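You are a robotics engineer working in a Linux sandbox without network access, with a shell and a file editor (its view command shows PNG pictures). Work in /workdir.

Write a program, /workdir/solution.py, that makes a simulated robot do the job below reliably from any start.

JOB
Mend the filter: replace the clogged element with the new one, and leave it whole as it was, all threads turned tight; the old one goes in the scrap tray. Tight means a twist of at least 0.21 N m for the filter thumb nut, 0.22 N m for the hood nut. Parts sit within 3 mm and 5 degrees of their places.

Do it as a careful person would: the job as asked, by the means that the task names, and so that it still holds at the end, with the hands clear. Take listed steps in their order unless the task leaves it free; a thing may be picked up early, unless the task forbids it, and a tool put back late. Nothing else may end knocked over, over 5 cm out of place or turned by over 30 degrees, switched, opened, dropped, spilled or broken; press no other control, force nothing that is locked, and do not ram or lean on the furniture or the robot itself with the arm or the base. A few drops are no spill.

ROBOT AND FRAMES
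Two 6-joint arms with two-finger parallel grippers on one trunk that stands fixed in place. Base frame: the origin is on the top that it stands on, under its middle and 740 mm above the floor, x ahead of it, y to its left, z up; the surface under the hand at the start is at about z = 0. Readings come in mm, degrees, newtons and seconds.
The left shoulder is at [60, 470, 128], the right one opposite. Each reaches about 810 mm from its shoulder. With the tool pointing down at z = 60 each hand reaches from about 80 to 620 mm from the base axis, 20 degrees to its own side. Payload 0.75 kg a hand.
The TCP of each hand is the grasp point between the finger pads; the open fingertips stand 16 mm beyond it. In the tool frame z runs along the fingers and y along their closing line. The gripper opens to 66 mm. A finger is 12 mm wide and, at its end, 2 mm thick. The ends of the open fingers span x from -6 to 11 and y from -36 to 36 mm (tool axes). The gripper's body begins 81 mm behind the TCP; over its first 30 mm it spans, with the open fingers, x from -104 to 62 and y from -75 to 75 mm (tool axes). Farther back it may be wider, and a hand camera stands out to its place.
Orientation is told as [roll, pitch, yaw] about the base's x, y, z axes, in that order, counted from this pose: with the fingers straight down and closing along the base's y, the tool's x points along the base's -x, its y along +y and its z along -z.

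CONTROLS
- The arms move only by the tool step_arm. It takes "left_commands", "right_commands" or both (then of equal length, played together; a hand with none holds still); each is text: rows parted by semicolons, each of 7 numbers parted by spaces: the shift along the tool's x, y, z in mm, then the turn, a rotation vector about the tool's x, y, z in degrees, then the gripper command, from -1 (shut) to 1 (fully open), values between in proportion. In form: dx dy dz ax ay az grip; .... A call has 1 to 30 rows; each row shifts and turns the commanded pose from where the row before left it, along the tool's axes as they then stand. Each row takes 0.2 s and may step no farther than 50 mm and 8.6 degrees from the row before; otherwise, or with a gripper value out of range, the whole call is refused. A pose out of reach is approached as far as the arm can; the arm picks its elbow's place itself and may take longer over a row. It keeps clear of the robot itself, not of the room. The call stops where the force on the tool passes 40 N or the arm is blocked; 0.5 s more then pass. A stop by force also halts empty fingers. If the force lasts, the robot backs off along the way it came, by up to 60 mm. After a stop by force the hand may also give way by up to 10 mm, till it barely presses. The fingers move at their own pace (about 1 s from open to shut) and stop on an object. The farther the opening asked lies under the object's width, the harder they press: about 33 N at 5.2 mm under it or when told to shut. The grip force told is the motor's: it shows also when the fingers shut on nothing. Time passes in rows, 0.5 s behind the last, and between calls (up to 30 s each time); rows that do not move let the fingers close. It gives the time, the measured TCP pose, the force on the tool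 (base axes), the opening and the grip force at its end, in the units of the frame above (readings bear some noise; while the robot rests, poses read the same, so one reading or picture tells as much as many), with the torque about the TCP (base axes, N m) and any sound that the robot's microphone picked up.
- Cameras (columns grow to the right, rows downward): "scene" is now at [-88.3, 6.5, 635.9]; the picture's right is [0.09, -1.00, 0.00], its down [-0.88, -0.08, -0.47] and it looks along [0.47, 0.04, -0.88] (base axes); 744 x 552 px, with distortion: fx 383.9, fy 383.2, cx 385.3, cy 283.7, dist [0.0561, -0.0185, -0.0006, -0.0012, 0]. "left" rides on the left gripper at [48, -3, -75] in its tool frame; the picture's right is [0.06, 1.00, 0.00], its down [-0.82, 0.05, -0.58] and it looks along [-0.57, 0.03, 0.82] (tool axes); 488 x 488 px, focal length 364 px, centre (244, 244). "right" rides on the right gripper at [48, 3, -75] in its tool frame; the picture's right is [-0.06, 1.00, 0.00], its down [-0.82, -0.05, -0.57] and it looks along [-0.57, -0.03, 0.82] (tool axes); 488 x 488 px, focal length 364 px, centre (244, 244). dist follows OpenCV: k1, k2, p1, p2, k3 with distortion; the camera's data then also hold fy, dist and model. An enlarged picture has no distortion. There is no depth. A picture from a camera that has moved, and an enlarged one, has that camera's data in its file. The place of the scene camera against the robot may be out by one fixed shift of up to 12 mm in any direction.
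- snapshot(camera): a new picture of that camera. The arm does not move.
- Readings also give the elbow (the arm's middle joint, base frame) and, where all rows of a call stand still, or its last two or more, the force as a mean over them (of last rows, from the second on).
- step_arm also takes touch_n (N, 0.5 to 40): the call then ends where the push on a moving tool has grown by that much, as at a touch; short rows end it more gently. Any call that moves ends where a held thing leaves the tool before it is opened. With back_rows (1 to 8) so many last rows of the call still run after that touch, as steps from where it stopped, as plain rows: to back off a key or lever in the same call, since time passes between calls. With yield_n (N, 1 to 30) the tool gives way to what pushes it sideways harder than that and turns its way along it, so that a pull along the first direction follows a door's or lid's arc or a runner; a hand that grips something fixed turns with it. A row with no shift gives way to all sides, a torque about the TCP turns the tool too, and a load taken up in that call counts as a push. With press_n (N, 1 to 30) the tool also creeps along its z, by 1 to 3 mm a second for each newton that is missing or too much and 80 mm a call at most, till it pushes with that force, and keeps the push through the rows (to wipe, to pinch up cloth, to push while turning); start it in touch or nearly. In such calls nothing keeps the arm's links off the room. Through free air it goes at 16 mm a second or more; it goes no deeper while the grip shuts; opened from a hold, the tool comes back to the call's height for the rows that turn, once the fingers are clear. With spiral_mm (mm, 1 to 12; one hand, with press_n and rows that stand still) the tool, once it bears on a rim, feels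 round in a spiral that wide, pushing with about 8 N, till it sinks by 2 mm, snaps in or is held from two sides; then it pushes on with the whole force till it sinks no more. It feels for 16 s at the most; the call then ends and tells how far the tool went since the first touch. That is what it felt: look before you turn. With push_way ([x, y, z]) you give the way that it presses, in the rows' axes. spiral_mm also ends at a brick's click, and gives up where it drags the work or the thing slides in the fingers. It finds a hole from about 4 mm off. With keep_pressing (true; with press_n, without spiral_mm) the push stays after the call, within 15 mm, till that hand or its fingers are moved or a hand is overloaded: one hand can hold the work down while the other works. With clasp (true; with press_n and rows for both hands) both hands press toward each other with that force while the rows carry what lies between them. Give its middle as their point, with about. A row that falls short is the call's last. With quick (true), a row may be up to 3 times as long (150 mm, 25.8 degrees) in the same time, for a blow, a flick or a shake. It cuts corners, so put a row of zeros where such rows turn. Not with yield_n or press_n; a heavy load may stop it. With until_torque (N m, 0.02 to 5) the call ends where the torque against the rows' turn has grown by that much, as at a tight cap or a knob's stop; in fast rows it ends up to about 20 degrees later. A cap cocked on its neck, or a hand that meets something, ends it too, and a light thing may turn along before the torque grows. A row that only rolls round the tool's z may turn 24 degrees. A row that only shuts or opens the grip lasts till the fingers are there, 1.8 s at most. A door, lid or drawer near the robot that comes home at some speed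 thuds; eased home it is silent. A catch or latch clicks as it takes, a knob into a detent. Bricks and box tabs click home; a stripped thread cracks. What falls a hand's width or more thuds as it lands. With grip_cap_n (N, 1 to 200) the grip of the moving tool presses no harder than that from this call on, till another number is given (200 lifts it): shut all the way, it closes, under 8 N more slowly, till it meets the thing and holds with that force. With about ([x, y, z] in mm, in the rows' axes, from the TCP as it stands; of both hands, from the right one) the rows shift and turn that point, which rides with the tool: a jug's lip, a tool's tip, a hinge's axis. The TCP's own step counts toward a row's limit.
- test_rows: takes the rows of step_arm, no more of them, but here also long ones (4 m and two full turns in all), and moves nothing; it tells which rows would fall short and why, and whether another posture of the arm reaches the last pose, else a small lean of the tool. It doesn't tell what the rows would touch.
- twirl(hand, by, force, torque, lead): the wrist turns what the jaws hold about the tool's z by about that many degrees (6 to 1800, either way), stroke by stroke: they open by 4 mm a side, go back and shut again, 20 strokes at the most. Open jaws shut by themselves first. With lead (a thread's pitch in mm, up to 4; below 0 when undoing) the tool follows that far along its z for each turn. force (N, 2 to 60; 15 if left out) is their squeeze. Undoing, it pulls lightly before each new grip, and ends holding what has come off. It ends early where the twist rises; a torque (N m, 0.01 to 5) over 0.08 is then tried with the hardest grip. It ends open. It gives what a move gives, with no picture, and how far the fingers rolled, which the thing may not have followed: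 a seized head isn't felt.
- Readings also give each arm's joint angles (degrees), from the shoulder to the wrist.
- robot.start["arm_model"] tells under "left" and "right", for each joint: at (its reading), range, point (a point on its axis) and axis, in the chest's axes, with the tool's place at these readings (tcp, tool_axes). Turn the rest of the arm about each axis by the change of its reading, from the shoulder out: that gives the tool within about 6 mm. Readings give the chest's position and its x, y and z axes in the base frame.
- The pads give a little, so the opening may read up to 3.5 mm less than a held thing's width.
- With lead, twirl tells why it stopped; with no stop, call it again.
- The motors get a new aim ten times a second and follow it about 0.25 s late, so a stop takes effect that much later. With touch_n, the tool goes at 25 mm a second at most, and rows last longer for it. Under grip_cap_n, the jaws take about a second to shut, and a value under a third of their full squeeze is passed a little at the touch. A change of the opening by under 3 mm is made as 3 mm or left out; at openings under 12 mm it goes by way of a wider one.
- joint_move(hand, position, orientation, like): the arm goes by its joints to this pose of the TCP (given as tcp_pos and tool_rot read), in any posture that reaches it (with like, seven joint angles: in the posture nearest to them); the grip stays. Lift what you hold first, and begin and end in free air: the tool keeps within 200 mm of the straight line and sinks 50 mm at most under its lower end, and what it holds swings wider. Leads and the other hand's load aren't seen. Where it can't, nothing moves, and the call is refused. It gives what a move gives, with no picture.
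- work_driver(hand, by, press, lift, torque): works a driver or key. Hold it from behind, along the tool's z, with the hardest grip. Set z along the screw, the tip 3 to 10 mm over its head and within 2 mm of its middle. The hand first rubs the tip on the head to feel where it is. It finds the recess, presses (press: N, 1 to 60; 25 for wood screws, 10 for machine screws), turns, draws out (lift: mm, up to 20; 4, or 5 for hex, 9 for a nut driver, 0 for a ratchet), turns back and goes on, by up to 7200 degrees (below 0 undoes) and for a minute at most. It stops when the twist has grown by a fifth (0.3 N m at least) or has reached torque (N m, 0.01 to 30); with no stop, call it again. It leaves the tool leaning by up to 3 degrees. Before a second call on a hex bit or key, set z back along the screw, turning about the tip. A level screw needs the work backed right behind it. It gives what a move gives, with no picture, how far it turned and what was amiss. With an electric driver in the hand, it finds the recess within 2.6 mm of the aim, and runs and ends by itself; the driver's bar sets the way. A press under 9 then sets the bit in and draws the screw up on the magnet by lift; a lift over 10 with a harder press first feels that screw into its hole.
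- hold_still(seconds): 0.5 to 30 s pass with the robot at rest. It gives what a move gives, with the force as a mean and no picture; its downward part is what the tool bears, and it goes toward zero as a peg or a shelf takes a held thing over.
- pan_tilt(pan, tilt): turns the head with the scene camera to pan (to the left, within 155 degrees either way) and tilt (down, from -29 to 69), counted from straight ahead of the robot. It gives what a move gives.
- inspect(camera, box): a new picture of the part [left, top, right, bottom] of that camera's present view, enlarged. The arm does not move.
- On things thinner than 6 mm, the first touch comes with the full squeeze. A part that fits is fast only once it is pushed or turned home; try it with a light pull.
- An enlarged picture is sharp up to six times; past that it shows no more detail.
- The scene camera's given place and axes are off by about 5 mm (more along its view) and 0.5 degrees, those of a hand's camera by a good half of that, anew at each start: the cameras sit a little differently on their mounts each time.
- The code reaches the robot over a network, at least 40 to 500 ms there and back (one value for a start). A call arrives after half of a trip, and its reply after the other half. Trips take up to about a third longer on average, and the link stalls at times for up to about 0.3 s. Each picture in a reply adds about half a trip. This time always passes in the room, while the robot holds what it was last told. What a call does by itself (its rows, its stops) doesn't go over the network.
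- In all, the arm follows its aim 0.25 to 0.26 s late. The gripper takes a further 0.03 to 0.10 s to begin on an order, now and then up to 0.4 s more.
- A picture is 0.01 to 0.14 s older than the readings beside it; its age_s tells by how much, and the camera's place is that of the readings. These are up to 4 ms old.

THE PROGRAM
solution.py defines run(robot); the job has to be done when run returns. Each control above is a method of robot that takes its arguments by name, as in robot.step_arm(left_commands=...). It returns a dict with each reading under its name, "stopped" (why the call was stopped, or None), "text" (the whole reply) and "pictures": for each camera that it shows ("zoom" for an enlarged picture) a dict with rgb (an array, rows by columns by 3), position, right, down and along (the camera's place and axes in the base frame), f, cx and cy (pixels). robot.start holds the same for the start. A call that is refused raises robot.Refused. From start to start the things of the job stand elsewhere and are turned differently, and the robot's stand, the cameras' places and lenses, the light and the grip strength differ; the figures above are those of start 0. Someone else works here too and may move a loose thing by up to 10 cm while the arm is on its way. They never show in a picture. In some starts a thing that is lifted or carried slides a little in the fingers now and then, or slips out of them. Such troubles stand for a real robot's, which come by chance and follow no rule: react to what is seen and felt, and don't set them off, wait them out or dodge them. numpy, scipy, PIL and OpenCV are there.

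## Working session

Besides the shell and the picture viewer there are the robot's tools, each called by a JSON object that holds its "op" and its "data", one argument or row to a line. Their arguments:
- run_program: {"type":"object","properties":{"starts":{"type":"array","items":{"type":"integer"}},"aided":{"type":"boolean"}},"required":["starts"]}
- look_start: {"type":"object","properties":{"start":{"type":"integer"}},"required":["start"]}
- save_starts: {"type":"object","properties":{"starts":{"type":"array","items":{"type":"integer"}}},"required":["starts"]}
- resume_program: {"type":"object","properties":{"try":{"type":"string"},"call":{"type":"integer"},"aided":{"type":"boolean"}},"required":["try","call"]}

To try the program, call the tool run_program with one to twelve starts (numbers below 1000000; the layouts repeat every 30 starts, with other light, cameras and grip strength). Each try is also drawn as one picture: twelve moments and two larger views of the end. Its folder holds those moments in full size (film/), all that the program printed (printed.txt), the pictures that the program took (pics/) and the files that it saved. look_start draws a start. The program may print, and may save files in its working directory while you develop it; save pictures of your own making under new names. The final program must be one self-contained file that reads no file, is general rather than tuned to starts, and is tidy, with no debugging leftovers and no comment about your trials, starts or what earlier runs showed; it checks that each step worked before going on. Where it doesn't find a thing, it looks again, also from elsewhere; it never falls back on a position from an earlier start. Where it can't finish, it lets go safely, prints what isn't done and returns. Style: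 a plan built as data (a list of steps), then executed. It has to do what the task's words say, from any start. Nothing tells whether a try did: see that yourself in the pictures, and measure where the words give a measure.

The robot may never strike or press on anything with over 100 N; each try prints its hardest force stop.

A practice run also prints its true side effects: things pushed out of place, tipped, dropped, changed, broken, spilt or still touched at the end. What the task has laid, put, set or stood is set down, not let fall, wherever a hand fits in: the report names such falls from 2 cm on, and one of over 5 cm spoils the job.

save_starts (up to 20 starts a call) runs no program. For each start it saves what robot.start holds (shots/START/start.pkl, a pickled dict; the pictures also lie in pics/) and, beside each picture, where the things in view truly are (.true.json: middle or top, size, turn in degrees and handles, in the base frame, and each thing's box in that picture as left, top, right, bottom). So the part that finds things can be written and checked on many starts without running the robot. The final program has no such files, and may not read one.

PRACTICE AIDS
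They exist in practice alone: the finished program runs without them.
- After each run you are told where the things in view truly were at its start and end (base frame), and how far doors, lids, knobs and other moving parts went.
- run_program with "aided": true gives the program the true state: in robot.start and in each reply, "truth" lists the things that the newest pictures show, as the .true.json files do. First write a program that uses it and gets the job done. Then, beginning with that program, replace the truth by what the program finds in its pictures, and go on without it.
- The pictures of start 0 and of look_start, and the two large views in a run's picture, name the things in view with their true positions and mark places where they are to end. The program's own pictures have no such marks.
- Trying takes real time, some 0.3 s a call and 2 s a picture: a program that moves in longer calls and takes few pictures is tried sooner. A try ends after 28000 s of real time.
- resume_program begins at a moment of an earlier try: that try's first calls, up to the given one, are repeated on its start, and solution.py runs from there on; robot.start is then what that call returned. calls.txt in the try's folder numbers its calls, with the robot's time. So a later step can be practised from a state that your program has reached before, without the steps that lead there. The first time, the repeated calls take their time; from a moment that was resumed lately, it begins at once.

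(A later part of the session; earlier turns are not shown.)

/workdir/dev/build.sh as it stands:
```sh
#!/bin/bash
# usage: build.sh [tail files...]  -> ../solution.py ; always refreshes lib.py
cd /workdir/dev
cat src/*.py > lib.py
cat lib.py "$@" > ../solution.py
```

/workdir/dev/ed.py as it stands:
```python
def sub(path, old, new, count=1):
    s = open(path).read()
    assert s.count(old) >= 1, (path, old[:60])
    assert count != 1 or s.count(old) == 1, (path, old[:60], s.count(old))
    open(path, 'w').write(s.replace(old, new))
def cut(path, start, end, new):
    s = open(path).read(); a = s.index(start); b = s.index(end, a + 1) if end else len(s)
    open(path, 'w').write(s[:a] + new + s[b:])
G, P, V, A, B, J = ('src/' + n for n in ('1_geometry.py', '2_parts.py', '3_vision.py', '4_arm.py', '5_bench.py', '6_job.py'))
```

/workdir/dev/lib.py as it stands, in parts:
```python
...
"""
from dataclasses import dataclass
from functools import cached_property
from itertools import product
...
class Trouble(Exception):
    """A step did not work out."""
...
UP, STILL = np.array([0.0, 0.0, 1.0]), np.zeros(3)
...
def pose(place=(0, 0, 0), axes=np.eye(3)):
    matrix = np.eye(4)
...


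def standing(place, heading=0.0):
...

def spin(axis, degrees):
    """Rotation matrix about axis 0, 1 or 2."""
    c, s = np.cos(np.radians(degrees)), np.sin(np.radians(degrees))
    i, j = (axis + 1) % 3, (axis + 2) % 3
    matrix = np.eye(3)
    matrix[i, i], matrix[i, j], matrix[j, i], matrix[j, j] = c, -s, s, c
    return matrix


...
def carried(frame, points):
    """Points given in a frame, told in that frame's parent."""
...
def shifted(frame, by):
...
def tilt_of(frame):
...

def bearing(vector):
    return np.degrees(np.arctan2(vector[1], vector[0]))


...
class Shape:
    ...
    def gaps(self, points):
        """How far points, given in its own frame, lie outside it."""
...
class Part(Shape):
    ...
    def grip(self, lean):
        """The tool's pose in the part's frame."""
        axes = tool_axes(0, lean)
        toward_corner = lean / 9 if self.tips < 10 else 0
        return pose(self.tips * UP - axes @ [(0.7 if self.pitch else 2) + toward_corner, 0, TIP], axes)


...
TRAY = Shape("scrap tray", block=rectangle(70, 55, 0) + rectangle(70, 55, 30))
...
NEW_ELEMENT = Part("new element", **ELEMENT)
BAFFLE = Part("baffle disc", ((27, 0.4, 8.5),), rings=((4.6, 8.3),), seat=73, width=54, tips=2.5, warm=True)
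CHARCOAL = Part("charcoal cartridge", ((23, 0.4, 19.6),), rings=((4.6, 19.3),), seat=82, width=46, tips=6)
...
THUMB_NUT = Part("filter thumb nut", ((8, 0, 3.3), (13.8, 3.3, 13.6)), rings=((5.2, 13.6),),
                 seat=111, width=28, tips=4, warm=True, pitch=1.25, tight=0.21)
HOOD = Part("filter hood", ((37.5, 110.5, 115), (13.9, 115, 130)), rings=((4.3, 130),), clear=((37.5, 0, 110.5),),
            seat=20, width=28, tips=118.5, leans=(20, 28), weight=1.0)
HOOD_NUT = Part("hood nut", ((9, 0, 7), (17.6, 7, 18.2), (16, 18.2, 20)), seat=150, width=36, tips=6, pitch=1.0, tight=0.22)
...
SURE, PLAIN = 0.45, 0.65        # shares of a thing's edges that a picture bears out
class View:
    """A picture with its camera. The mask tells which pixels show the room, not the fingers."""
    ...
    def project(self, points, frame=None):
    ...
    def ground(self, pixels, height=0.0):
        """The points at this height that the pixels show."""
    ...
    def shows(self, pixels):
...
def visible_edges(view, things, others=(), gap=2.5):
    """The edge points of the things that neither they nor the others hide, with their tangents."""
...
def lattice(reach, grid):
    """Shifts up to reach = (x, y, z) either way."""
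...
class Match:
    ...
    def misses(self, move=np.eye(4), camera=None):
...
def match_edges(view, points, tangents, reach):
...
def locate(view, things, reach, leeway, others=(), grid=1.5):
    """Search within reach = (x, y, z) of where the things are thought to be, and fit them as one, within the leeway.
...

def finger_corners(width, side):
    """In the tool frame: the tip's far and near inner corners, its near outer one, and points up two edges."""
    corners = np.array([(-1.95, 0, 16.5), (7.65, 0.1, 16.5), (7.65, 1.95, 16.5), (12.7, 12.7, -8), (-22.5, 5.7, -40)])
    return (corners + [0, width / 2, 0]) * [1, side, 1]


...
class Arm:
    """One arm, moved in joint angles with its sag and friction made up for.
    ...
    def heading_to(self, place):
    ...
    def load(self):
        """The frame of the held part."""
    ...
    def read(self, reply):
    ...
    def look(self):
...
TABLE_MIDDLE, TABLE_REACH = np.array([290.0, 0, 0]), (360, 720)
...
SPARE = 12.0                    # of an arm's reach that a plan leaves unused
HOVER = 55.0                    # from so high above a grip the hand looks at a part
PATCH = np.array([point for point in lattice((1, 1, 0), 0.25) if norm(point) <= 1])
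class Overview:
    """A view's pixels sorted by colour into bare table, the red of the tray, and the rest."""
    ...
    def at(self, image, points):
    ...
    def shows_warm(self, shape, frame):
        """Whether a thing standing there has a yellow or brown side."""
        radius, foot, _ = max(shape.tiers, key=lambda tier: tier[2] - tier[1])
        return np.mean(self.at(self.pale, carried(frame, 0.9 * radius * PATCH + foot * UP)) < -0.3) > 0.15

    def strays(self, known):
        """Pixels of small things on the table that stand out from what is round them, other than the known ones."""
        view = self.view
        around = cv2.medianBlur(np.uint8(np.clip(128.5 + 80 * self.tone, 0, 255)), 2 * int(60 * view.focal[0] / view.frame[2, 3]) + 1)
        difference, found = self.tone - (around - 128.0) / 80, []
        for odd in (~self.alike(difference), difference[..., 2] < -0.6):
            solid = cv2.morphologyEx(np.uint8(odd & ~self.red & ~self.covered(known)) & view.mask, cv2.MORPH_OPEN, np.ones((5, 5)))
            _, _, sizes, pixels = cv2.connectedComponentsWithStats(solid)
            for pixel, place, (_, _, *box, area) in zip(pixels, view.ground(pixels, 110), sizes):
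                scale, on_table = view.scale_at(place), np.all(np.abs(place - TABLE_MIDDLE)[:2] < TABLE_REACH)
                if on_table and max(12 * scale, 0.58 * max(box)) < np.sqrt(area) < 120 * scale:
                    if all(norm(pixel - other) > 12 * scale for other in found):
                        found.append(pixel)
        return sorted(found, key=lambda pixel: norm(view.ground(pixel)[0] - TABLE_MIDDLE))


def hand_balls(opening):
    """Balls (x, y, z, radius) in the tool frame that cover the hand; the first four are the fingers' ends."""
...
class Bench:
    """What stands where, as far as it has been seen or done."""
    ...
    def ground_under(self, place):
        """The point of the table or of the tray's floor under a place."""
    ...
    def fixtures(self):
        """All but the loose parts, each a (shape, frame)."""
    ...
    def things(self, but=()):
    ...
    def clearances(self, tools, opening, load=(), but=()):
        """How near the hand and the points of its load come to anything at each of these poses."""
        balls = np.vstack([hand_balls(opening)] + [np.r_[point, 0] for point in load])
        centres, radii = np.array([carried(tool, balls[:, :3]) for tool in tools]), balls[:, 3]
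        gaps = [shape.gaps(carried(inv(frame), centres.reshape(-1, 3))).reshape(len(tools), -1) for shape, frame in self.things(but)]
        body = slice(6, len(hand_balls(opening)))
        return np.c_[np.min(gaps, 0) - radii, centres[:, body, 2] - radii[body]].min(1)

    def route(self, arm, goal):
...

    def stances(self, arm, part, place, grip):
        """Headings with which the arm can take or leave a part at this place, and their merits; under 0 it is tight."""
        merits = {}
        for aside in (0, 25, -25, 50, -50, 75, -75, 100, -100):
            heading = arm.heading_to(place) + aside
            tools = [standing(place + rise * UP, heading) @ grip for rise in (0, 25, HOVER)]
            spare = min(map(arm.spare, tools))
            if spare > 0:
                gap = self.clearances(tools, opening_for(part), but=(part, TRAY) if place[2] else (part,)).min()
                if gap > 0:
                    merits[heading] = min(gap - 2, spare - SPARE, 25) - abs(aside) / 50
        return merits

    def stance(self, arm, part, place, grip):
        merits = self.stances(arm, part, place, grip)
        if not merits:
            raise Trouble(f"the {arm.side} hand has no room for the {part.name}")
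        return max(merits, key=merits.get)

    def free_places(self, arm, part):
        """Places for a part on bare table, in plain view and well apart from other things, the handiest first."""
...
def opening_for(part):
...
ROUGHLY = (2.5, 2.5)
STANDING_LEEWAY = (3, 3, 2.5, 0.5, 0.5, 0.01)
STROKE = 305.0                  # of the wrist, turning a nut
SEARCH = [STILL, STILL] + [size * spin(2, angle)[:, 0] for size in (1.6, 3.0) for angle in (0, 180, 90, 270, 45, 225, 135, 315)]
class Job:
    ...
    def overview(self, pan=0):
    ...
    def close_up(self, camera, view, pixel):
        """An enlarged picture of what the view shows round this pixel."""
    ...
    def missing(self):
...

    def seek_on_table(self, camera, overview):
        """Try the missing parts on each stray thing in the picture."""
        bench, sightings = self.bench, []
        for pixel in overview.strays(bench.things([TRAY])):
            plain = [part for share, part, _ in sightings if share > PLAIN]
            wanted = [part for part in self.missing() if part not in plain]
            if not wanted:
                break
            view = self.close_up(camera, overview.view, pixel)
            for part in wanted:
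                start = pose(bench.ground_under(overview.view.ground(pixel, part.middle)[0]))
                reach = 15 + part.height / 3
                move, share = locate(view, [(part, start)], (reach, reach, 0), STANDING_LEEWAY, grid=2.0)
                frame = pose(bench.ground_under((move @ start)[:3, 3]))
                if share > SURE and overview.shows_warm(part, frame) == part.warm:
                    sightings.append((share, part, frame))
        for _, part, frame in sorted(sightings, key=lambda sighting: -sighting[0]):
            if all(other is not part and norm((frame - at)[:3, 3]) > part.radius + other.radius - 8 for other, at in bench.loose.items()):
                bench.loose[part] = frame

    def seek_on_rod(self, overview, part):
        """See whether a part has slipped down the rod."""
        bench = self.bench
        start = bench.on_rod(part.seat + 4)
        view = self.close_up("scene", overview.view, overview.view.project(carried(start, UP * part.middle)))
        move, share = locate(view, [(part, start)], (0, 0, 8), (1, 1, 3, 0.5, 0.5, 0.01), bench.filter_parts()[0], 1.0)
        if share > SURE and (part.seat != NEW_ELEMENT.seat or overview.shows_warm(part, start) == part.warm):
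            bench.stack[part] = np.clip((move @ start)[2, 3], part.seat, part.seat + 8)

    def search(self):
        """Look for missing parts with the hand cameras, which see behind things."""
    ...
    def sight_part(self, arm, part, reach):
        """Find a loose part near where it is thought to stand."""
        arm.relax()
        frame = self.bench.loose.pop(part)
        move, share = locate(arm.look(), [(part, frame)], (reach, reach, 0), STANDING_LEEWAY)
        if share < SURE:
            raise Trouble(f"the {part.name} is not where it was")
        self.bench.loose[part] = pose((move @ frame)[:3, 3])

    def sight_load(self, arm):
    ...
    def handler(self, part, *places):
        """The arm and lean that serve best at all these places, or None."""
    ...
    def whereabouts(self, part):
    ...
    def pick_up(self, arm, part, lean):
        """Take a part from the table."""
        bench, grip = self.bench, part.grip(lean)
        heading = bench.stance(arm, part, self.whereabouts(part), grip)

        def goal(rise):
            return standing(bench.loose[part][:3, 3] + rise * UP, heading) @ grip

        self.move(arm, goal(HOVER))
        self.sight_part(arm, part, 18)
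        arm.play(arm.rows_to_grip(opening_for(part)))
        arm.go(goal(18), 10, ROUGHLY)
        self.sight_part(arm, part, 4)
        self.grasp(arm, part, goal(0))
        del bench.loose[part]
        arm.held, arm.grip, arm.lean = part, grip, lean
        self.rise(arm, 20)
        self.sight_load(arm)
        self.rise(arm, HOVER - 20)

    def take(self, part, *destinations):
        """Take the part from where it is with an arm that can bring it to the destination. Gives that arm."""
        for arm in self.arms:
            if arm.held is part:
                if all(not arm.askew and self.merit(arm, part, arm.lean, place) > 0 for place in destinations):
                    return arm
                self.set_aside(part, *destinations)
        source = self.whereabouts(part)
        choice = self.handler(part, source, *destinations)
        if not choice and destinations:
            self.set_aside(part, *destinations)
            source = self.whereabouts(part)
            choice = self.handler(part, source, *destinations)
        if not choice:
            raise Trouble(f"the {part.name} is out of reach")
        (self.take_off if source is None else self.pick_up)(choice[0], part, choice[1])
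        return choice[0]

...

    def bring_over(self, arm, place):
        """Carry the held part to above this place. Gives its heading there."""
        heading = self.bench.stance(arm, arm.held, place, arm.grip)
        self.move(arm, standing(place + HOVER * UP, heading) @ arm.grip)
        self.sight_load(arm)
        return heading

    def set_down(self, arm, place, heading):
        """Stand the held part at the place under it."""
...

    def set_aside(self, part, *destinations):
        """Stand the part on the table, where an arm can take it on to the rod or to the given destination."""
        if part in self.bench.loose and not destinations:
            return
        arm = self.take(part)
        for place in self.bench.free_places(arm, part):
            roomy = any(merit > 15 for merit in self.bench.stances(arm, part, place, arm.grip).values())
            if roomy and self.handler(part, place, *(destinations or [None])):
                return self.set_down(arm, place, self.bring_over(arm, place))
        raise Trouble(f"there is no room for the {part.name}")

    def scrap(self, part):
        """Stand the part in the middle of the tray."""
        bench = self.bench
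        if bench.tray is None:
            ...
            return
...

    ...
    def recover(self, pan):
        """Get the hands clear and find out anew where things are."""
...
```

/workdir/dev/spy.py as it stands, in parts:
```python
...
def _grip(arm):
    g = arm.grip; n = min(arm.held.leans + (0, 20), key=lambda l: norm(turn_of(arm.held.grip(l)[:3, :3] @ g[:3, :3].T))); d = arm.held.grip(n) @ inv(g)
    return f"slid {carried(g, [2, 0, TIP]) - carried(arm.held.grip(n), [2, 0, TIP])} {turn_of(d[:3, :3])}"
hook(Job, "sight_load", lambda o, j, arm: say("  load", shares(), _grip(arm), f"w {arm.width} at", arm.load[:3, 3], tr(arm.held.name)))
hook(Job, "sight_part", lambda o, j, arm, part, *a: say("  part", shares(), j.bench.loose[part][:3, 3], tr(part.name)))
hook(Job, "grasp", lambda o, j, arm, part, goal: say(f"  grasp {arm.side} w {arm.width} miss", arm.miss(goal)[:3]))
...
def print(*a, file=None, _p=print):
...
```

View /tmp/m.png

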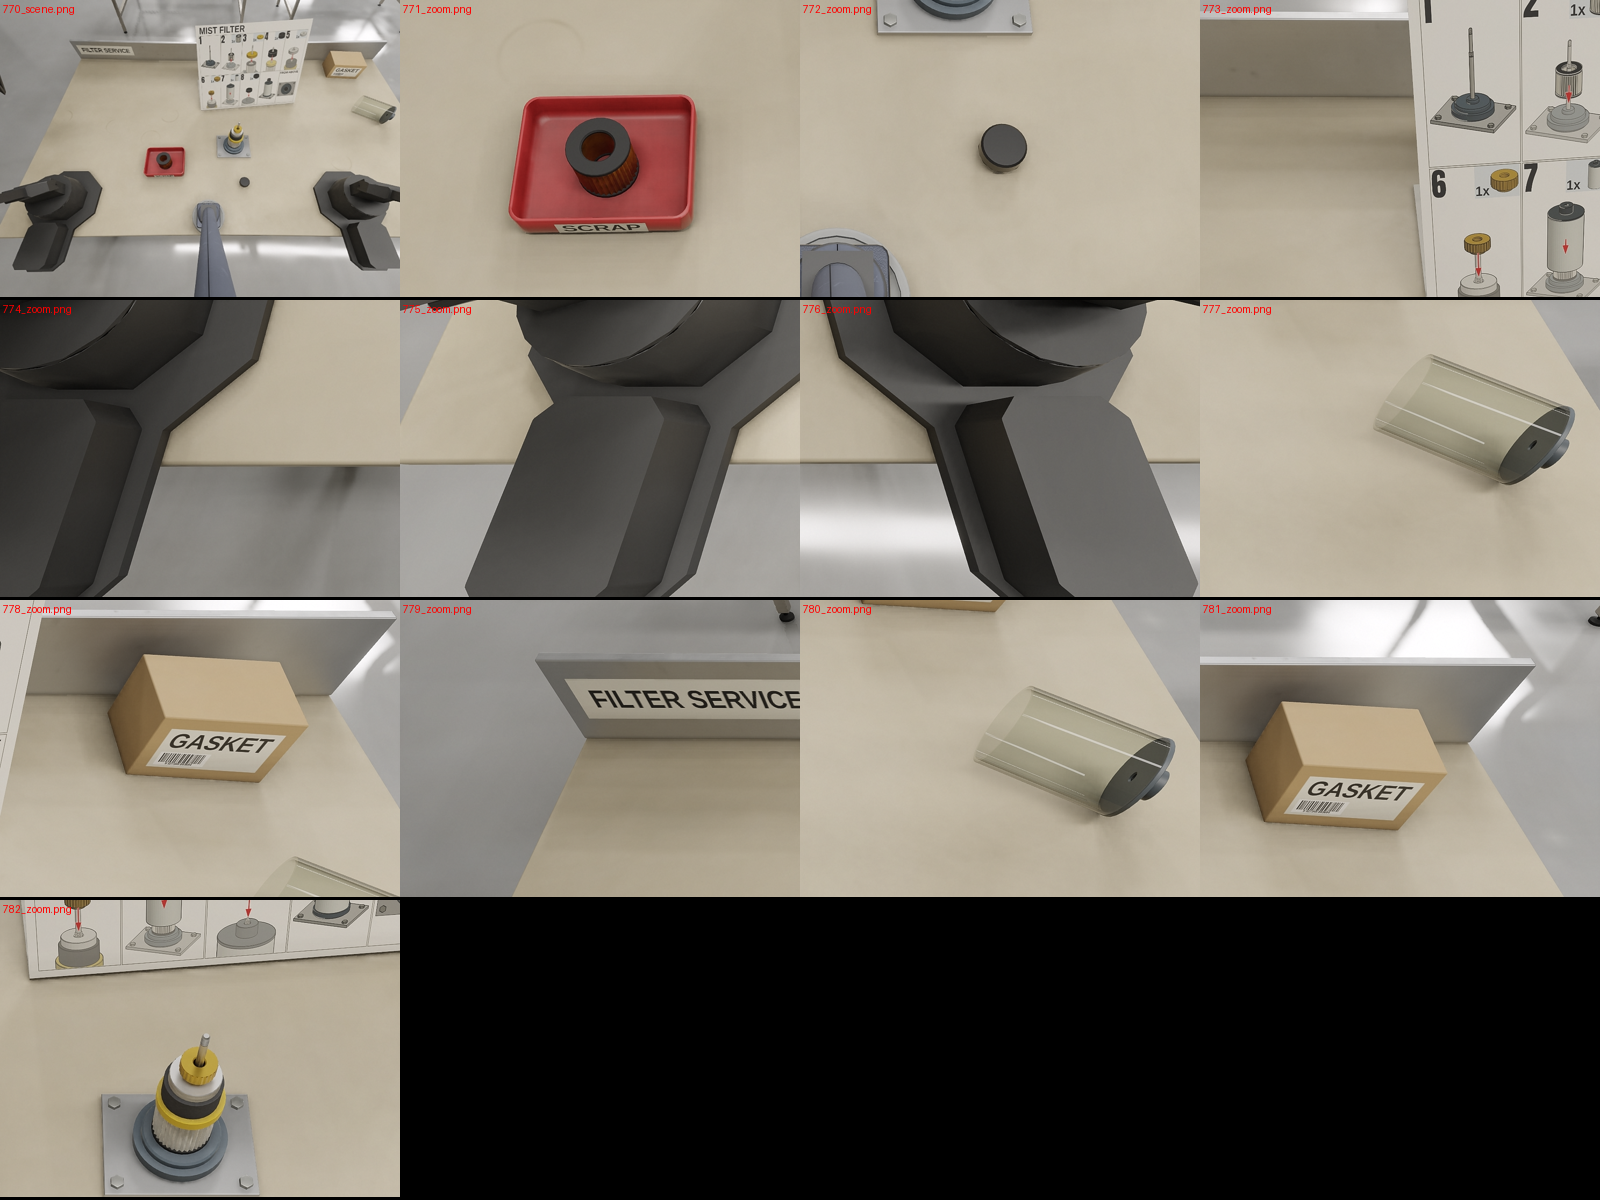

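```bash
cd /workdir/dev && cp -r src src_036 && python3 - <<'EOF'
from ed import *
sub(G,"from dataclasses import dataclass\n","from dataclasses import dataclass, replace\n")
sub(G,'''def spin(axis, degrees):''','''def drawn_off(frame, by):
    """The frame moved by so much: straight up if it stands, up and along its z if it lies."""
    way = UP + frame[:3, 2]
    return shifted(frame, by * way / norm(way))


def spin(axis, degrees):''')
sub(P,'''        toward_corner = lean / 9 if self.tips < 10 else 0
''','''        toward_corner = np.clip(lean / 9, -4, 5.5) if self.tips < 10 or abs(lean) > 45 else 0
''')
sub(B,'''        body = slice(6, len(hand_balls(opening)))
        return np.c_[np.min(gaps, 0) - radii, centres[:, body, 2] - radii[body]].min(1)
''','''        return np.c_[np.min(gaps, 0) - radii, centres[:, 6:, 2] - radii[6:]].min(1)
''')
cut(B,'    def stances(self','    def stance(self','''    def ease(self, arm, part, frame, grip):
        """How well the arm gets at a part that rests so; under 0 it is tight."""
        tools = [drawn_off(frame, by) @ grip for by in (0, 25, HOVER)]
        spare = min(map(arm.spare, tools))
        but = (part, TRAY) if self.ground_under(frame[:3, 3])[2] else (part,)
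        gap = self.clearances(tools, opening_for(part), but=but).min() if spare > 0 else 0
        return min(gap - 2, spare - SPARE, 25) if gap > 0 else -np.inf

    def stances(self, arm, part, place, grip):
        """Headings with which the arm can take or leave a part that stands at this place, and their merits."""
        ahead = arm.heading_to(place)
        merits = {ahead + aside: self.ease(arm, part, standing(place, ahead + aside), grip) - abs(aside) / 50
                  for aside in (0, 25, -25, 50, -50, 75, -75, 100, -100)}
        return {heading: merit for heading, merit in merits.items() if merit > -np.inf}

''')
EOF
./build.sh spy.py; cat > feas.py <<'EOF'
from lib import *
import pickle,collections
class R: start=pickle.load(open('../shots/0/start.pkl','rb'))
arms=Arm(R,'right'),Arm(R,'left')
b=Bench(); b.filter=standing((220,0,0)); b.leaflet=standing((480,0,0))
rng=np.random.default_rng(0)
LE=(46,55,68,-46,-55)
for part in (HOOD,NEW_ELEMENT,CHARCOAL,BAFFLE,THUMB_NUT,HOOD_NUT):
    # standing feasibility
    print(part.name,'stand',{l:[round(max(b.stances(arms[0],part,np.array([60+r*0.9,-470+r*0.436,0]),part.grip(l)).values(),default=-99)) for r in (250,300,350,400,450)] for l in LE})
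    c=collections.Counter(); n=0
    while n<150:
        p=np.array([rng.uniform(120,480),rng.uniform(-650,650),part.radius]); h=rng.uniform(0,360)
        f=pose(p,spin(2,h)@spin(1,90)); f=shifted(f,-f[:3,2]*part.height/2)
        pts=carried(f,part.hull)
        if min(s.gaps(carried(inv(fr),pts)).min() for s,fr in b.fixtures())<3: continue
        n+=1
        ok={l for a in arms for l in LE if b.ease(a,part,f@standing(STILL,180*(l<0)),part.grip(l))>0}
        c.update(ok); c['any']+=bool(ok); c['pos']+=any(l>0 for l in ok)
    print('   ',dict(c))
EOF
python3 feas.py
```

```text
filter hood stand {46: [24, 24, 24, 24, 24], 55: [24, 24, 24, 24, 24], 68: [24, 24, 24, 24, 24], -46: [24, 24, 24, 24, 23], -55: [24, 24, 24, 24, 23]}
    {'any': 110, 'pos': 108, 68: 105, -55: 81, 46: 80, -46: 73, 55: 88}
new element stand {46: [23, 24, 24, 24, 24], 55: [23, 24, 24, 24, 24], 68: [8, 9, 9, 9, 9], -46: [24, 24, 23, 23, 23], -55: [3, 2, 2, 2, 1]}
    {68: 104, -55: 94, 46: 86, -46: 79, 55: 95, 'any': 110, 'pos': 106}
charcoal cartridge stand {46: [21, 21, 22, 22, 22], 55: [5, 6, 6, 6, 6], 68: [-99, -99, -99, -99, -99], -46: [-99, -99, -99, -99, -99], -55: [-99, -99, -99, -99, -99]}
    {68: 129, -55: 98, 46: 106, -46: 86, 55: 115, 'any': 132, 'pos': 129}
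baffle disc stand {46: [18, 18, 18, 19, 19], 55: [2, 2, 3, 3, 3], 68: [-99, -99, -99, -99, -99], -46: [-99, -99, -99, -99, -99], -55: [-99, -99, -99, -99, -99]}
    {-55: 83, 68: 109, 'any': 114, 'pos': 111, 46: 89, -46: 76, 55: 92}
filter thumb nut stand {46: [18, 18, 19, 19, 19], 55: [3, 3, 3, 3, 3], 68: [-99, -99, -99, -99, -99], -46: [-99, -99, -99, -99, -99], -55: [-99, -99, -99, -99, -99]}
    {68: 105, -55: 86, 46: 91, -46: 74, 55: 100, 'any': 109, 'pos': 107}
hood nut stand {46: [20, 20, 21, 21, 21], 55: [4, 5, 5, 5, 5], 68: [-99, -99, -99, -99, -99], -46: [-99, -99, -99, -99, -99], -55: [-99, -99, -99, -99, -99]}
    {68: 117, -55: 91, 46: 97, -46: 86, 55: 105, 'any': 120, 'pos': 119}
```

```bash
cd /workdir/dev && python3 - <<'EOF'
from ed import *
sub(P,'''        toward_corner = np.clip(lean / 9, -4, 5.5) if self.tips < 10 or abs(lean) > 45 else 0
''','''        toward_corner = min(lean / 9, 5.5) if self.tips < 10 or lean > 45 else 0
''')
sub(J,'''STANDING_LEEWAY = (3, 3, 2.5, 0.5, 0.5, 0.01)
''','''STANDING_LEEWAY, LYING_LEEWAY = (3, 3, 2.5, 0.5, 0.5, 0.01), (3, 3, 2.5, 0.5, 0.5, 8)
''')
cut(J,'    def seek_on_table(self','    def seek_on_rod(','''    def seek_on_table(self, camera, overview):
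        """Try the missing parts on each stray thing in the picture, standing and then lying."""
        bench, sightings = self.bench, []
        pixels = overview.strays(bench.things([TRAY]))
        for seek, pixel in product((self.seek_standing, self.seek_lying), pixels):
            plain = [part for share, part, _ in sightings if share > PLAIN]
            wanted = [part for part in self.missing() if part not in plain]
            if not wanted:
                break
            view = self.close_up(camera, overview.view, pixel)
            for part in wanted:
                sightings += [(share, part, frame) for share, frame in seek(view, overview.view, pixel, part)
                              if overview.shows_warm(part, frame) == part.warm]
        for _, part, frame in sorted(sightings, key=lambda sighting: -sighting[0]):
            if all(other is not part and norm((frame - at)[:3, 3]) > part.radius + other.radius - 8 for other, at in bench.loose.items()):
                bench.loose[part] = frame

''')
EOF
git -C /workdir status 2>/dev/null | head -1; python3 - <<'EOF'
import json,glob
for r in ('036_start74','036_start84'):
    print(open(glob.glob(f'/workdir/runs/{r}/log.txt')[0]).read().split('filter [')[1][:120])
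EOF
ls /workdir/runs/036_start74 | head -50 | tr '\n' ' '
```

```text
0.84] [ 275.4 -104.4    0. ] [0.  0.  3.4] true [270.0, -100.0] z150.0 tilt 0 yaw -90.0
[10]   tray 1.00 [199.9 153.1] 

0.79] [277.1 -94.9  -0. ] [ 0.   0.  -6.3] true [270.0, -100.0] z150.0 tilt 0 yaw -90.0
[10]   tray 1.00 [294.4  98.7] 

calls.txt ck0.pkl ck1033.pkl ck111.pkl ck1117.pkl ck142.pkl ck232.pkl ck263.pkl ck292.pkl ck320.pkl ck353.pkl ck39.pkl ck413.pkl ck461.pkl ck507.pkl ck558.pkl ck599.pkl ck684.pkl ck703.pkl ck787.pkl ck870.pkl ck951.pkl film film.png log.pkl log.txt ov140216839877280.pkl ov140216839877392.pkl ov140216839877728.pkl ov140216839904160.pkl ov140216842730352.pkl ov140216843557520.pkl pics printed.txt solution.py 
```

```bash
cd /workdir/dev && python3 - <<'EOF'
from ed import *
sub(G,'''def bearing(vector):''','''def lies(frame):
    return tilt_of(frame) > 45


def levelled(frame):
    """The frame turned a little so that it stands upright, or lies with its x pointing down."""
    return pose(frame[:3, 3], lying_axes(bearing(frame[:, 2])) if lies(frame) else spin(2, bearing(frame[:, 0])))


def lying_axes(heading):
    return spin(2, heading) @ spin(1, 90)


def bearing(vector):''')
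sub(B,'''        """Whether a thing standing there has a yellow or brown side."""
        radius, foot, _ = max(shape.tiers, key=lambda tier: tier[2] - tier[1])
        return np.mean(self.at(self.pale, carried(frame, 0.9 * radius * PATCH + foot * UP)) < -0.3) > 0.15
''','''        """Whether a thing resting there has a yellow or brown side."""
        radius, foot, top = max(shape.tiers, key=lambda tier: tier[2] - tier[1])
        patch = 0.9 * radius * PATCH + ((foot + top) / 2 if lies(frame) else foot) * UP
        return np.mean(self.at(self.pale, carried(frame, patch)) < -0.3) > 0.15
''')
sub(J,'''STANDING_LEEWAY, LYING_LEEWAY = (3, 3, 2.5, 0.5, 0.5, 0.01), (3, 3, 2.5, 0.5, 0.5, 8)
''','''RESTS = [np.eye(3)], [lying_axes(heading) for heading in range(0, 360, 30)]
''')
cut(J,'    def seek_on_table(self','    def seek_on_rod(','''    def seek_on_table(self, camera, overview):
        """Try the missing parts on each stray thing in the picture, first standing and then lying."""
        bench, sightings = self.bench, []
        for rests, pixel in product(RESTS, overview.strays(bench.things([TRAY]))):
            plain = [part for share, part, _ in sightings if share > PLAIN]
            wanted = [part for part in self.missing() if part not in plain]
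            if not wanted:
                break
            view = self.close_up(camera, overview.view, pixel)
            for part, axes in product(wanted, rests):
                fallen = lies(axes)
                shape = replace(part, tiers=part.clear + part.tiers) if fallen else part
                height = shape.radius if fallen else shape.middle
                middle = bench.ground_under(overview.view.ground(pixel, height)[0]) + height * UP
                frame, share = locate_loose(view, shape, pose(middle - shape.middle * axes[:, 2], axes), 15 + part.height / 3, 2.0)
                if share > (PLAIN if fallen else SURE) and overview.shows_warm(part, frame) == part.warm:
                    sightings.append((share, part, frame))
        for _, part, frame in sorted(sightings, key=lambda sighting: -sighting[0]):
            if all(other is not part and norm((frame - at)[:3, 3]) > part.radius + other.radius - 8 for other, at in bench.loose.items()):
                bench.loose[part] = frame

''')
sub(V,'''def finger_corners(''','''def locate_loose(view, shape, frame, reach, grid=1.5):
    """Find a thing that stands or lies on the ground near this frame. Gives its frame and its share."""
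    move, share = locate(view, [(shape, frame)], (reach, reach, 0), (3, 3, 2.5, 0.5, 0.5, 8 if lies(frame) else 0.01), grid=grid)
    return levelled(move @ frame), share


def finger_corners(''')
sub(J,'''        frame = self.bench.loose.pop(part)
        move, share = locate(arm.look(), [(part, frame)], (reach, reach, 0), STANDING_LEEWAY)
        if share < SURE:
            raise Trouble(f"the {part.name} is not where it was")
        self.bench.loose[part] = pose((move @ frame)[:3, 3])
''','''        frame, share = locate_loose(arm.look(), part, self.bench.loose.pop(part), reach)
        if share < SURE:
            raise Trouble(f"the {part.name} is not where it was")
        self.bench.loose[part] = frame
''')
sub(J,'''        heading = bench.stance(arm, part, self.whereabouts(part), grip)

        def goal(rise):
            return standing(bench.loose[part][:3, 3] + rise * UP, heading) @ grip
''','''        if not lies(bench.loose[part]):
            place = self.whereabouts(part)
            bench.loose[part] = standing(place, bench.stance(arm, part, place, grip))

        def goal(distance):
            return drawn_off(bench.loose[part], distance) @ grip
''')
sub(J,'''    def take(self, part, *destinations):
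        """Take the part from where it is with an arm that can bring it to the destination. Gives that arm."""
''','''    def pick_up_fallen(self, part):
        """Take a part that lies on its side, with a lean that lets the hand stand it up."""
        options = [(self.bench.ease(arm, part, self.bench.loose[part], part.grip(lean)), arm, lean)
                   for arm in self.arms for lean in (46, 57, 68, 75)]
        for merit, arm, lean in sorted(options, key=lambda option: option[2] / 10 - option[0]):
            if merit > 0 and self.place_for(arm, part, part.grip(lean)) is not None:
                return self.pick_up(arm, part, lean)
        raise Trouble(f"the {part.name} has fallen out of reach")

    def take(self, part, *destinations):
        """Take the part from where it is with an arm that can bring it to the destination. Gives that arm."""
        if part in self.bench.loose and lies(self.bench.loose[part]):
            self.pick_up_fallen(part)
''')
sub(J,'''    def bring_over(self, arm, place):''','''    def place_for(self, arm, part, grip, *destinations):
        """A free place for the part, from where an arm can take it on to the rod or to the given destination."""
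        for place in self.bench.free_places(arm, part):
            roomy = any(merit > 15 for merit in self.bench.stances(arm, part, place, grip).values())
            if roomy and self.handler(part, place, *(destinations or [None])):
                return place
        return None

    def bring_over(self, arm, place):''')
cut(J,'    def set_aside(self','    def scrap(','''    def set_aside(self, part, *destinations):
        """Stand the part on the table."""
        if part in self.bench.loose and not lies(self.bench.loose[part]) and not destinations:
            return
        arm = self.take(part)
        place = self.place_for(arm, part, arm.grip, *destinations)
        if place is None:
            raise Trouble(f"there is no room for the {part.name}")
        self.set_down(arm, place, self.bring_over(arm, place))

''')
EOF
grep -n "STANDING_LEEWAY" src/*.py; ./build.sh spy.py
cat > fall.py <<'EOF'
from lib import *
import json,sys,time
from PIL import Image
def pic(f):
    d=json.load(open(f+'.json')); d['rgb']=np.array(Image.open(f+'.png').convert('RGB')); return d
d='../runs/036_start74/pics/'
for n in ('777_zoom','780_zoom','771_zoom','778_zoom','774_zoom','773_zoom'):
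    v=View(pic(d+n)); v.frame=shifted(v.frame,-3.4*UP)
    out=[]; t=time.time()
    px={'777_zoom':(470,200),'780_zoom':(540,280)}.get(n,(320,240))
    for axes in RESTS[1]:
        shape=replace(HOOD,tiers=HOOD.clear+HOOD.tiers)
        mid=v.ground(px,37.5)[0]
        f,s=locate_loose(v,shape,pose(mid-shape.middle*axes[:,2],axes),58,2.0)
        out.append((round(s,2),round(bearing(f[:,2])),carried(f,65*UP).round().tolist()))
    print(n,round(time.time()-t,1),sorted(out)[::-1][:4])
EOF
python3 fall.py
```

```text
777_zoom 7.3 [(np.float64(0.66), -122, [425.0, -686.0, 36.0]), (np.float64(0.48), 57, [433.0, -673.0, 36.0]), (np.float64(0.27), -49, [392.0, -677.0, 35.0]), (np.float64(0.22), 88, [400.0, -751.0, 38.0])]
780_zoom 7.3 [(np.float64(0.64), -123, [424.0, -685.0, 38.0]), (np.float64(0.49), 57, [373.0, -766.0, 35.0]), (np.float64(0.23), -53, [384.0, -679.0, 36.0]), (np.float64(0.22), 89, [402.0, -752.0, 38.0])]
771_zoom 7.3 [(np.float64(0.31), 91, [185.0, 148.0, 39.0]), (np.float64(0.25), 2, [167.0, 170.0, 37.0]), (np.float64(0.23), 177, [262.0, 169.0, 37.0]), (np.float64(0.22), 157, [268.0, 163.0, 37.0])]
778_zoom 7.4 [(np.float64(0.27), -95, [670.0, -645.0, 38.0]), (np.float64(0.25), 142, [690.0, -652.0, 38.0]), (np.float64(0.24), 175, [701.0, -603.0, 39.0]), (np.float64(0.24), -48, [615.0, -630.0, 36.0])]
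774_zoom 7.4 [(np.float64(0.31), 90, [-85.0, 321.0, 37.0]), (np.float64(0.26), 135, [57.0, 425.0, 39.0]), (np.float64(0.24), 1, [-96.0, 342.0, 37.0]), (np.float64(0.21), 130, [33.0, 389.0, 37.0])]
773_zoom 7.5 [(np.float64(0.42), -86, [687.0, 88.0, 35.0]), (np.float64(0.4), 94, [704.0, -2.0, 36.0]), (np.float64(0.27), 4, [646.0, 77.0, 40.0]), (np.float64(0.23), 102, [697.0, 2.0, 35.0])]
```

```bash
cd /workdir/dev && cat > fall2.py <<'EOF'
from lib import *
import json
from PIL import Image
def pic(f):
    d=json.load(open(f+'.json')); d['rgb']=np.array(Image.open(f+'.png').convert('RGB')); return d
v=View(pic('../runs/036_start74/pics/777_zoom')); v.frame=shifted(v.frame,-3.4*UP)
shape=replace(HOOD,tiers=HOOD.clear+HOOD.tiers)
axes=lying_axes(-122); mid=v.ground((470,200),37.5)[0]
f,s=locate_loose(v,shape,pose(mid-shape.middle*axes[:,2],axes),58,2.0)
pts,tg=visible_edges(v,[(shape,f)]); m=match_edges(v,pts,tg,1.5)
im=cv2.resize(v.rgb.astype(np.uint8),None,fx=3,fy=3,interpolation=cv2.INTER_CUBIC)
for p in v.project(pts): cv2.circle(im,tuple(np.rint(p*3+1).astype(int)),2,(255,0,0),-1)
for p in v.project(m.points[np.abs(m.misses())<0.9]): cv2.circle(im,tuple(np.rint(p*3+1).astype(int)),2,(0,160,0),-1)
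Image.fromarray(im[200:950,780:1850]).save('/tmp/o.png'); print(s)
EOF
python3 fall2.py
```

```text
0.6440677966101694
```

View /tmp/o.png

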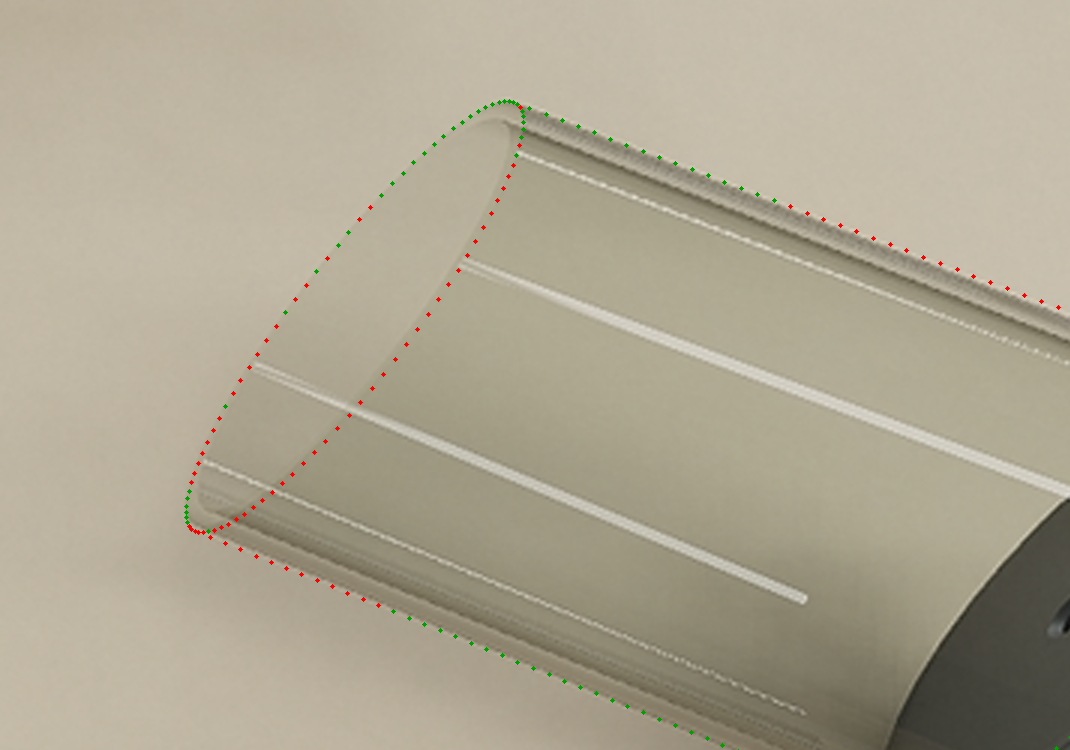

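```bash
cd /workdir/dev && cat > tint.py <<'EOF'
from lib import *
import json,glob,re
from PIL import Image
def pic(f):
    d=json.load(open(f+'.json')); d['rgb']=np.array(Image.open(f+'.png').convert('RGB')); return d
out=[]
for r in sorted(glob.glob('../runs/03[346]*')):
    t=open(r+'/log.txt').read()
    m=re.search(r'== put_on filter hood.*?part \[.*?\] \[(.*?)\]',t,re.S)
    sc=sorted(glob.glob(r+'/pics/*_scene.png'),key=lambda f:int(f.split('/')[-1].split('_')[0]))
    if not m or len(sc)<4: continue
    p=np.array(m[1].split(),float)
    # the picture of the scrap step: first one after the start's
    f=[s for s in sc if int(s.split('/')[-1].split('_')[0])>250][0]
    ov=Overview(View(pic(f[:-4])))
    pts=np.vstack([p+PATCH*20+z*UP for z in (10,35,60)])
    if not ov.view.shows(ov.view.project(pts)).all(): continue
    out.append((round(1-ov.at(ov.bare,pts).mean(),2),ov.at(ov.tone,pts).mean(0).round(3).tolist()))
for o in sorted(out): print(o,end=' ')
ov=Overview(View(pic('../runs/036_start74/pics/770_scene')))
f=pose((424,-685,37.5),lying_axes(-122)); pts=np.vstack([carried(f,PATCH*20+z*UP) for z in (-50,-25,0)])
print('\nlying',1-ov.at(ov.bare,pts).mean(),ov.at(ov.tone,pts).mean(0))
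EOF
python3 tint.py
```

```text
(np.float64(0.0), [-0.036, 0.023, -0.183]) (np.float64(0.0), [-0.031, 0.025, -0.302]) (np.float64(0.0), [-0.027, 0.028, -0.277]) (np.float64(0.0), [-0.026, 0.024, -0.206]) (np.float64(0.01), [-0.047, 0.03, -0.28]) (np.float64(0.01), [-0.032, 0.024, -0.184]) (np.float64(0.02), [-0.044, 0.028, -0.145]) (np.float64(0.03), [-0.043, 0.031, -0.271]) (np.float64(0.03), [-0.035, 0.027, -0.245]) (np.float64(0.05), [-0.048, 0.031, -0.212]) (np.float64(0.05), [-0.023, 0.027, -0.246]) (np.float64(0.1), [-0.046, 0.025, -0.19]) (np.float64(0.1), [-0.045, 0.03, -0.247]) (np.float64(0.1), [-0.041, 0.03, -0.241]) (np.float64(0.15), [-0.017, 0.021, -0.331]) (np.float64(0.18), [-0.053, 0.031, -0.273]) (np.float64(0.22), [-0.053, 0.026, -0.201]) (np.float64(0.24), [-0.054, 0.029, -0.209]) (np.float64(0.32), [-0.052, 0.032, -0.231]) (np.float64(0.43), [-0.058, 0.028, -0.186]) (np.float64(0.44), [0.008, 0.008, -0.311]) (np.float64(0.49), [-0.047, 0.023, -0.224]) (np.float64(0.52), [0.059, -0.005, -0.289]) (np.float64(0.63), [-0.065, 0.028, -0.216]) (np.float64(0.65), [-0.067, 0.027, -0.19]) (np.float64(0.75), [-0.052, 0.026, -0.242]) (np.float64(0.78), [0.088, -0.013, -0.447]) (np.float64(0.79), [0.04, 0.001, -0.549]) (np.float64(0.85), [0.056, -0.0, -0.244]) (np.float64(0.95), [0.039, -0.01, -0.791]) (np.float64(0.99), [-0.081, 0.033, -0.25]) (np.float64(0.99), [-0.077, 0.03, -0.288]) (np.float64(1.0), [-0.082, 0.034, -0.183]) (np.float64(1.0), [-0.077, 0.033, -0.208]) (np.float64(1.0), [0.069, -0.016, -0.855]) 
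lying 0.013605442176870763 [-0.03785545  0.02671413 -0.12078082]
```

```bash
cd /workdir/dev && python3 - <<'EOF'
from ed import *
sub(G,"from dataclasses import dataclass, replace\n","from dataclasses import dataclass\n")
sub(J,'''                fallen = lies(axes)
                shape = replace(part, tiers=part.clear + part.tiers) if fallen else part
                height = shape.radius if fallen else shape.middle
                middle = bench.ground_under(overview.view.ground(pixel, height)[0]) + height * UP
                frame, share = locate_loose(view, shape, pose(middle - shape.middle * axes[:, 2], axes), 15 + part.height / 3, 2.0)
                if share > (PLAIN if fallen else SURE) and overview.shows_warm(part, frame) == part.warm:
                    sightings.append((share, part, frame))
''','''                height = part.radius if lies(axes) else part.middle
                middle = bench.ground_under(overview.view.ground(pixel, height)[0]) + height * UP
                frame, share = locate_loose(view, part, pose(middle - part.middle * axes[:, 2], axes), 15 + part.height / 3, 2.0)
                if share > SURE and overview.shows_warm(part, frame) == part.warm and (not lies(frame) or overview.shows_wall(part, frame)):
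                    sightings.append((share, part, frame))
''')
sub(B,'''    def strays(self''','''    def shows_wall(self, shape, frame):
        """Whether the table has a green tint under the clear wall of a thing, if it has one. That tells its ends apart."""
        return all(self.at(self.tone[..., 1], carried(frame, radius / 2 * PATCH + (foot + top) / 2 * UP)).mean() > 0.012
                   for radius, foot, top in shape.clear)

    def strays(self''')
EOF
./build.sh spy.py
cat > fall.py <<'EOF'
from lib import *
import json,sys,time,glob
from PIL import Image
def pic(f):
    d=json.load(open(f+'.json')); d['rgb']=np.array(Image.open(f+'.png').convert('RGB')); return d
d='../runs/036_start74/pics/'
ov=Overview(View(pic(d+'770_scene')))
for n in ('777_zoom','780_zoom','771_zoom','778_zoom','774_zoom','773_zoom'):
    v=View(pic(d+n)); v.frame=shifted(v.frame,-3.4*UP)
    out=[]; t=time.time()
    px={'777_zoom':(470,200),'780_zoom':(540,280)}.get(n,(320,240))
    for axes in RESTS[1]:
        mid=v.ground(px,37.5)[0]
        f,s=locate_loose(v,HOOD,pose(mid-HOOD.middle*axes[:,2],axes),58,2.0)
        out.append((round(float(s),2),bool(ov.shows_wall(HOOD,f)),round(bearing(f[:,2])),carried(f,65*UP).round().tolist()))
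    print(n,round(time.time()-t,1),sorted(out)[::-1][:4])
g=[]
for r in sorted(glob.glob('../runs/036*')):
    f=sorted(glob.glob(r+'/pics/*_scene.png'))[1]; ov=Overview(View(pic(f[:-4])))
    P_=TABLE_MIDDLE+lattice((200,600,0),30); pts=P_[:,None]+PATCH*19
    ok=ov.at(ov.bare,pts).all(1)&ov.view.shows(ov.view.project(pts)).all(1)
    g.append(np.percentile(ov.at(ov.tone[...,1],pts[ok]).mean(1),[1,50,99]).round(3).tolist())
print(g)
EOF
python3 fall.py
```

```text
777_zoom 4.3 [(0.7, True, -123, [423.0, -684.0, 37.0]), (0.58, False, 56, [372.0, -766.0, 36.0]), (0.38, True, -92, [407.0, -662.0, 38.0]), (0.3, True, -62, [387.0, -670.0, 39.0])]
780_zoom 4.0 [(0.68, True, -123, [423.0, -684.0, 37.0]), (0.56, False, 56, [372.0, -766.0, 36.0]), (0.34, True, -87, [402.0, -657.0, 40.0]), (0.32, True, -63, [389.0, -672.0, 38.0])]
771_zoom 4.0 [(0.33, False, -6, [167.0, 177.0, 37.0]), (0.33, False, -49, [165.0, 216.0, 37.0]), (0.32, False, -26, [178.0, 201.0, 40.0]), (0.29, False, 24, [164.0, 155.0, 39.0])]
778_zoom 3.9 [(0.37, True, 55, [714.0, -618.0, 39.0]), (0.37, True, -128, [710.0, -556.0, 39.0]), (0.31, True, -44, [612.0, -632.0, 36.0]), (0.3, True, 147, [692.0, -647.0, 39.0])]
774_zoom 4.3 [(0.28, False, 0, [-93.0, 340.0, 36.0]), (0.24, False, -178, [1.0, 345.0, 39.0]), (0.2, False, 66, [-53.0, 320.0, 37.0]), (0.17, False, 85, [34.0, 319.0, 38.0])]
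773_zoom 3.9 [(0.54, True, -86, [731.0, 95.0, 36.0]), (0.31, False, -78, [606.0, 77.0, 37.0]), (0.28, False, 94, [641.0, -6.0, 37.0]), (0.21, False, -34, [652.0, 86.0, 38.0])]
[[-0.007, -0.0, 0.007], [-0.003, 0.0, 0.008], [-0.005, 0.001, 0.006], [-0.006, 0.0, 0.006], [-0.004, 0.0, 0.007], [-0.003, 0.0, 0.006], [-0.005, 0.0, 0.008], [-0.005, 0.0, 0.008], [-0.003, 0.0, 0.005], [-0.009, 0.0, 0.005], [-0.007, -0.0, 0.009], [-0.003, 0.0, 0.005]]
```

```bash
cd /workdir/dev && cat > res.py <<'EOF'
RESUME = ("/workdir/runs/036_start74", 703)
AFTER = lambda job: job.recover(0)
EOF
sed -i 's/^hook(Job, "sight_part", lambda o, j, arm, part, \*a: say("  part", shares(), j.bench.loose\[part\]\[:3, 3\], tr(part.name)))/hook(Job, "sight_part", lambda o, j, arm, part, *a: say("  part", shares(), carried(j.bench.loose[part], UP * part.height \/ 2 * lies(j.bench.loose[part])), f"LIES {bearing(j.bench.loose[part][:, 2]):.0f}" * int(lies(j.bench.loose[part])), tr(part.name)))/' spy.py && sed -i 's/n = min(arm.held.leans + (0, 20), key=.*; d = arm.held.grip(n)/n = arm.lean; d = arm.held.grip(n)/' spy.py && sed -i 's/return f"slid {/return f"lean {n} slid {/' spy.py && grep -n "LIES\|n = arm.lean" spy.py | cut -c1-120; ./build.sh spy.py res.py
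```

```text
56:    g = arm.grip; n = arm.lean; d = arm.held.grip(n) @ inv(g)
59:hook(Job, "sight_part", lambda o, j, arm, part, *a: say("  part", shares(), carried(j.bench.loose[part], UP * part.he
```

{"op": "resume_program", "data": {
  "try": "036_start74",
  "call": 703,
  "aided": true
}}

```text
start 74: the program ran to its end; ended at 1963 s after 214 calls; force stops 0; side effects: none; picture: runs/037_start74/film.png
truly, at the start (base frame, mm): new element middle [363.0, -256.0, 23.0], turned -11.0 degrees; baffle disc middle [270.0, -100.0, 78.0], turned -90.0 degrees; charcoal cartridge middle [270.0, -100.0, 92.0], turned -90.0 degrees; filter hood middle [270.0, -100.0, 85.0], turned -90.0 degrees; hood nut middle [270.0, -100.0, 160.0], turned -90.0 degrees; clogged element middle [270.0, -100.0, 51.0], turned -90.0 degrees; scrap tray top [195.0, 157.0, 4.0], turned -89.0 degrees; filter leaflet middle [568.0, -169.0, 133.0], turned -84.0 degrees
truly, at the end (base frame, mm): new element middle [271.0, -100.0, 51.0], turned 41.0 degrees; baffle disc middle [269.0, -100.0, 78.0], turned -85.0 degrees; charcoal cartridge middle [269.0, -99.0, 92.0], turned -90.0 degrees; filter hood middle [271.0, -100.0, 85.0], turned 28.0 degrees; hood nut middle [270.0, -100.0, 160.0], turned -29.0 degrees; clogged element middle [195.0, 159.0, 27.0], turned -72.0 degrees; scrap tray top [196.0, 158.0, 4.0], turned -89.0 degrees
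[917] The filter is mended.
```

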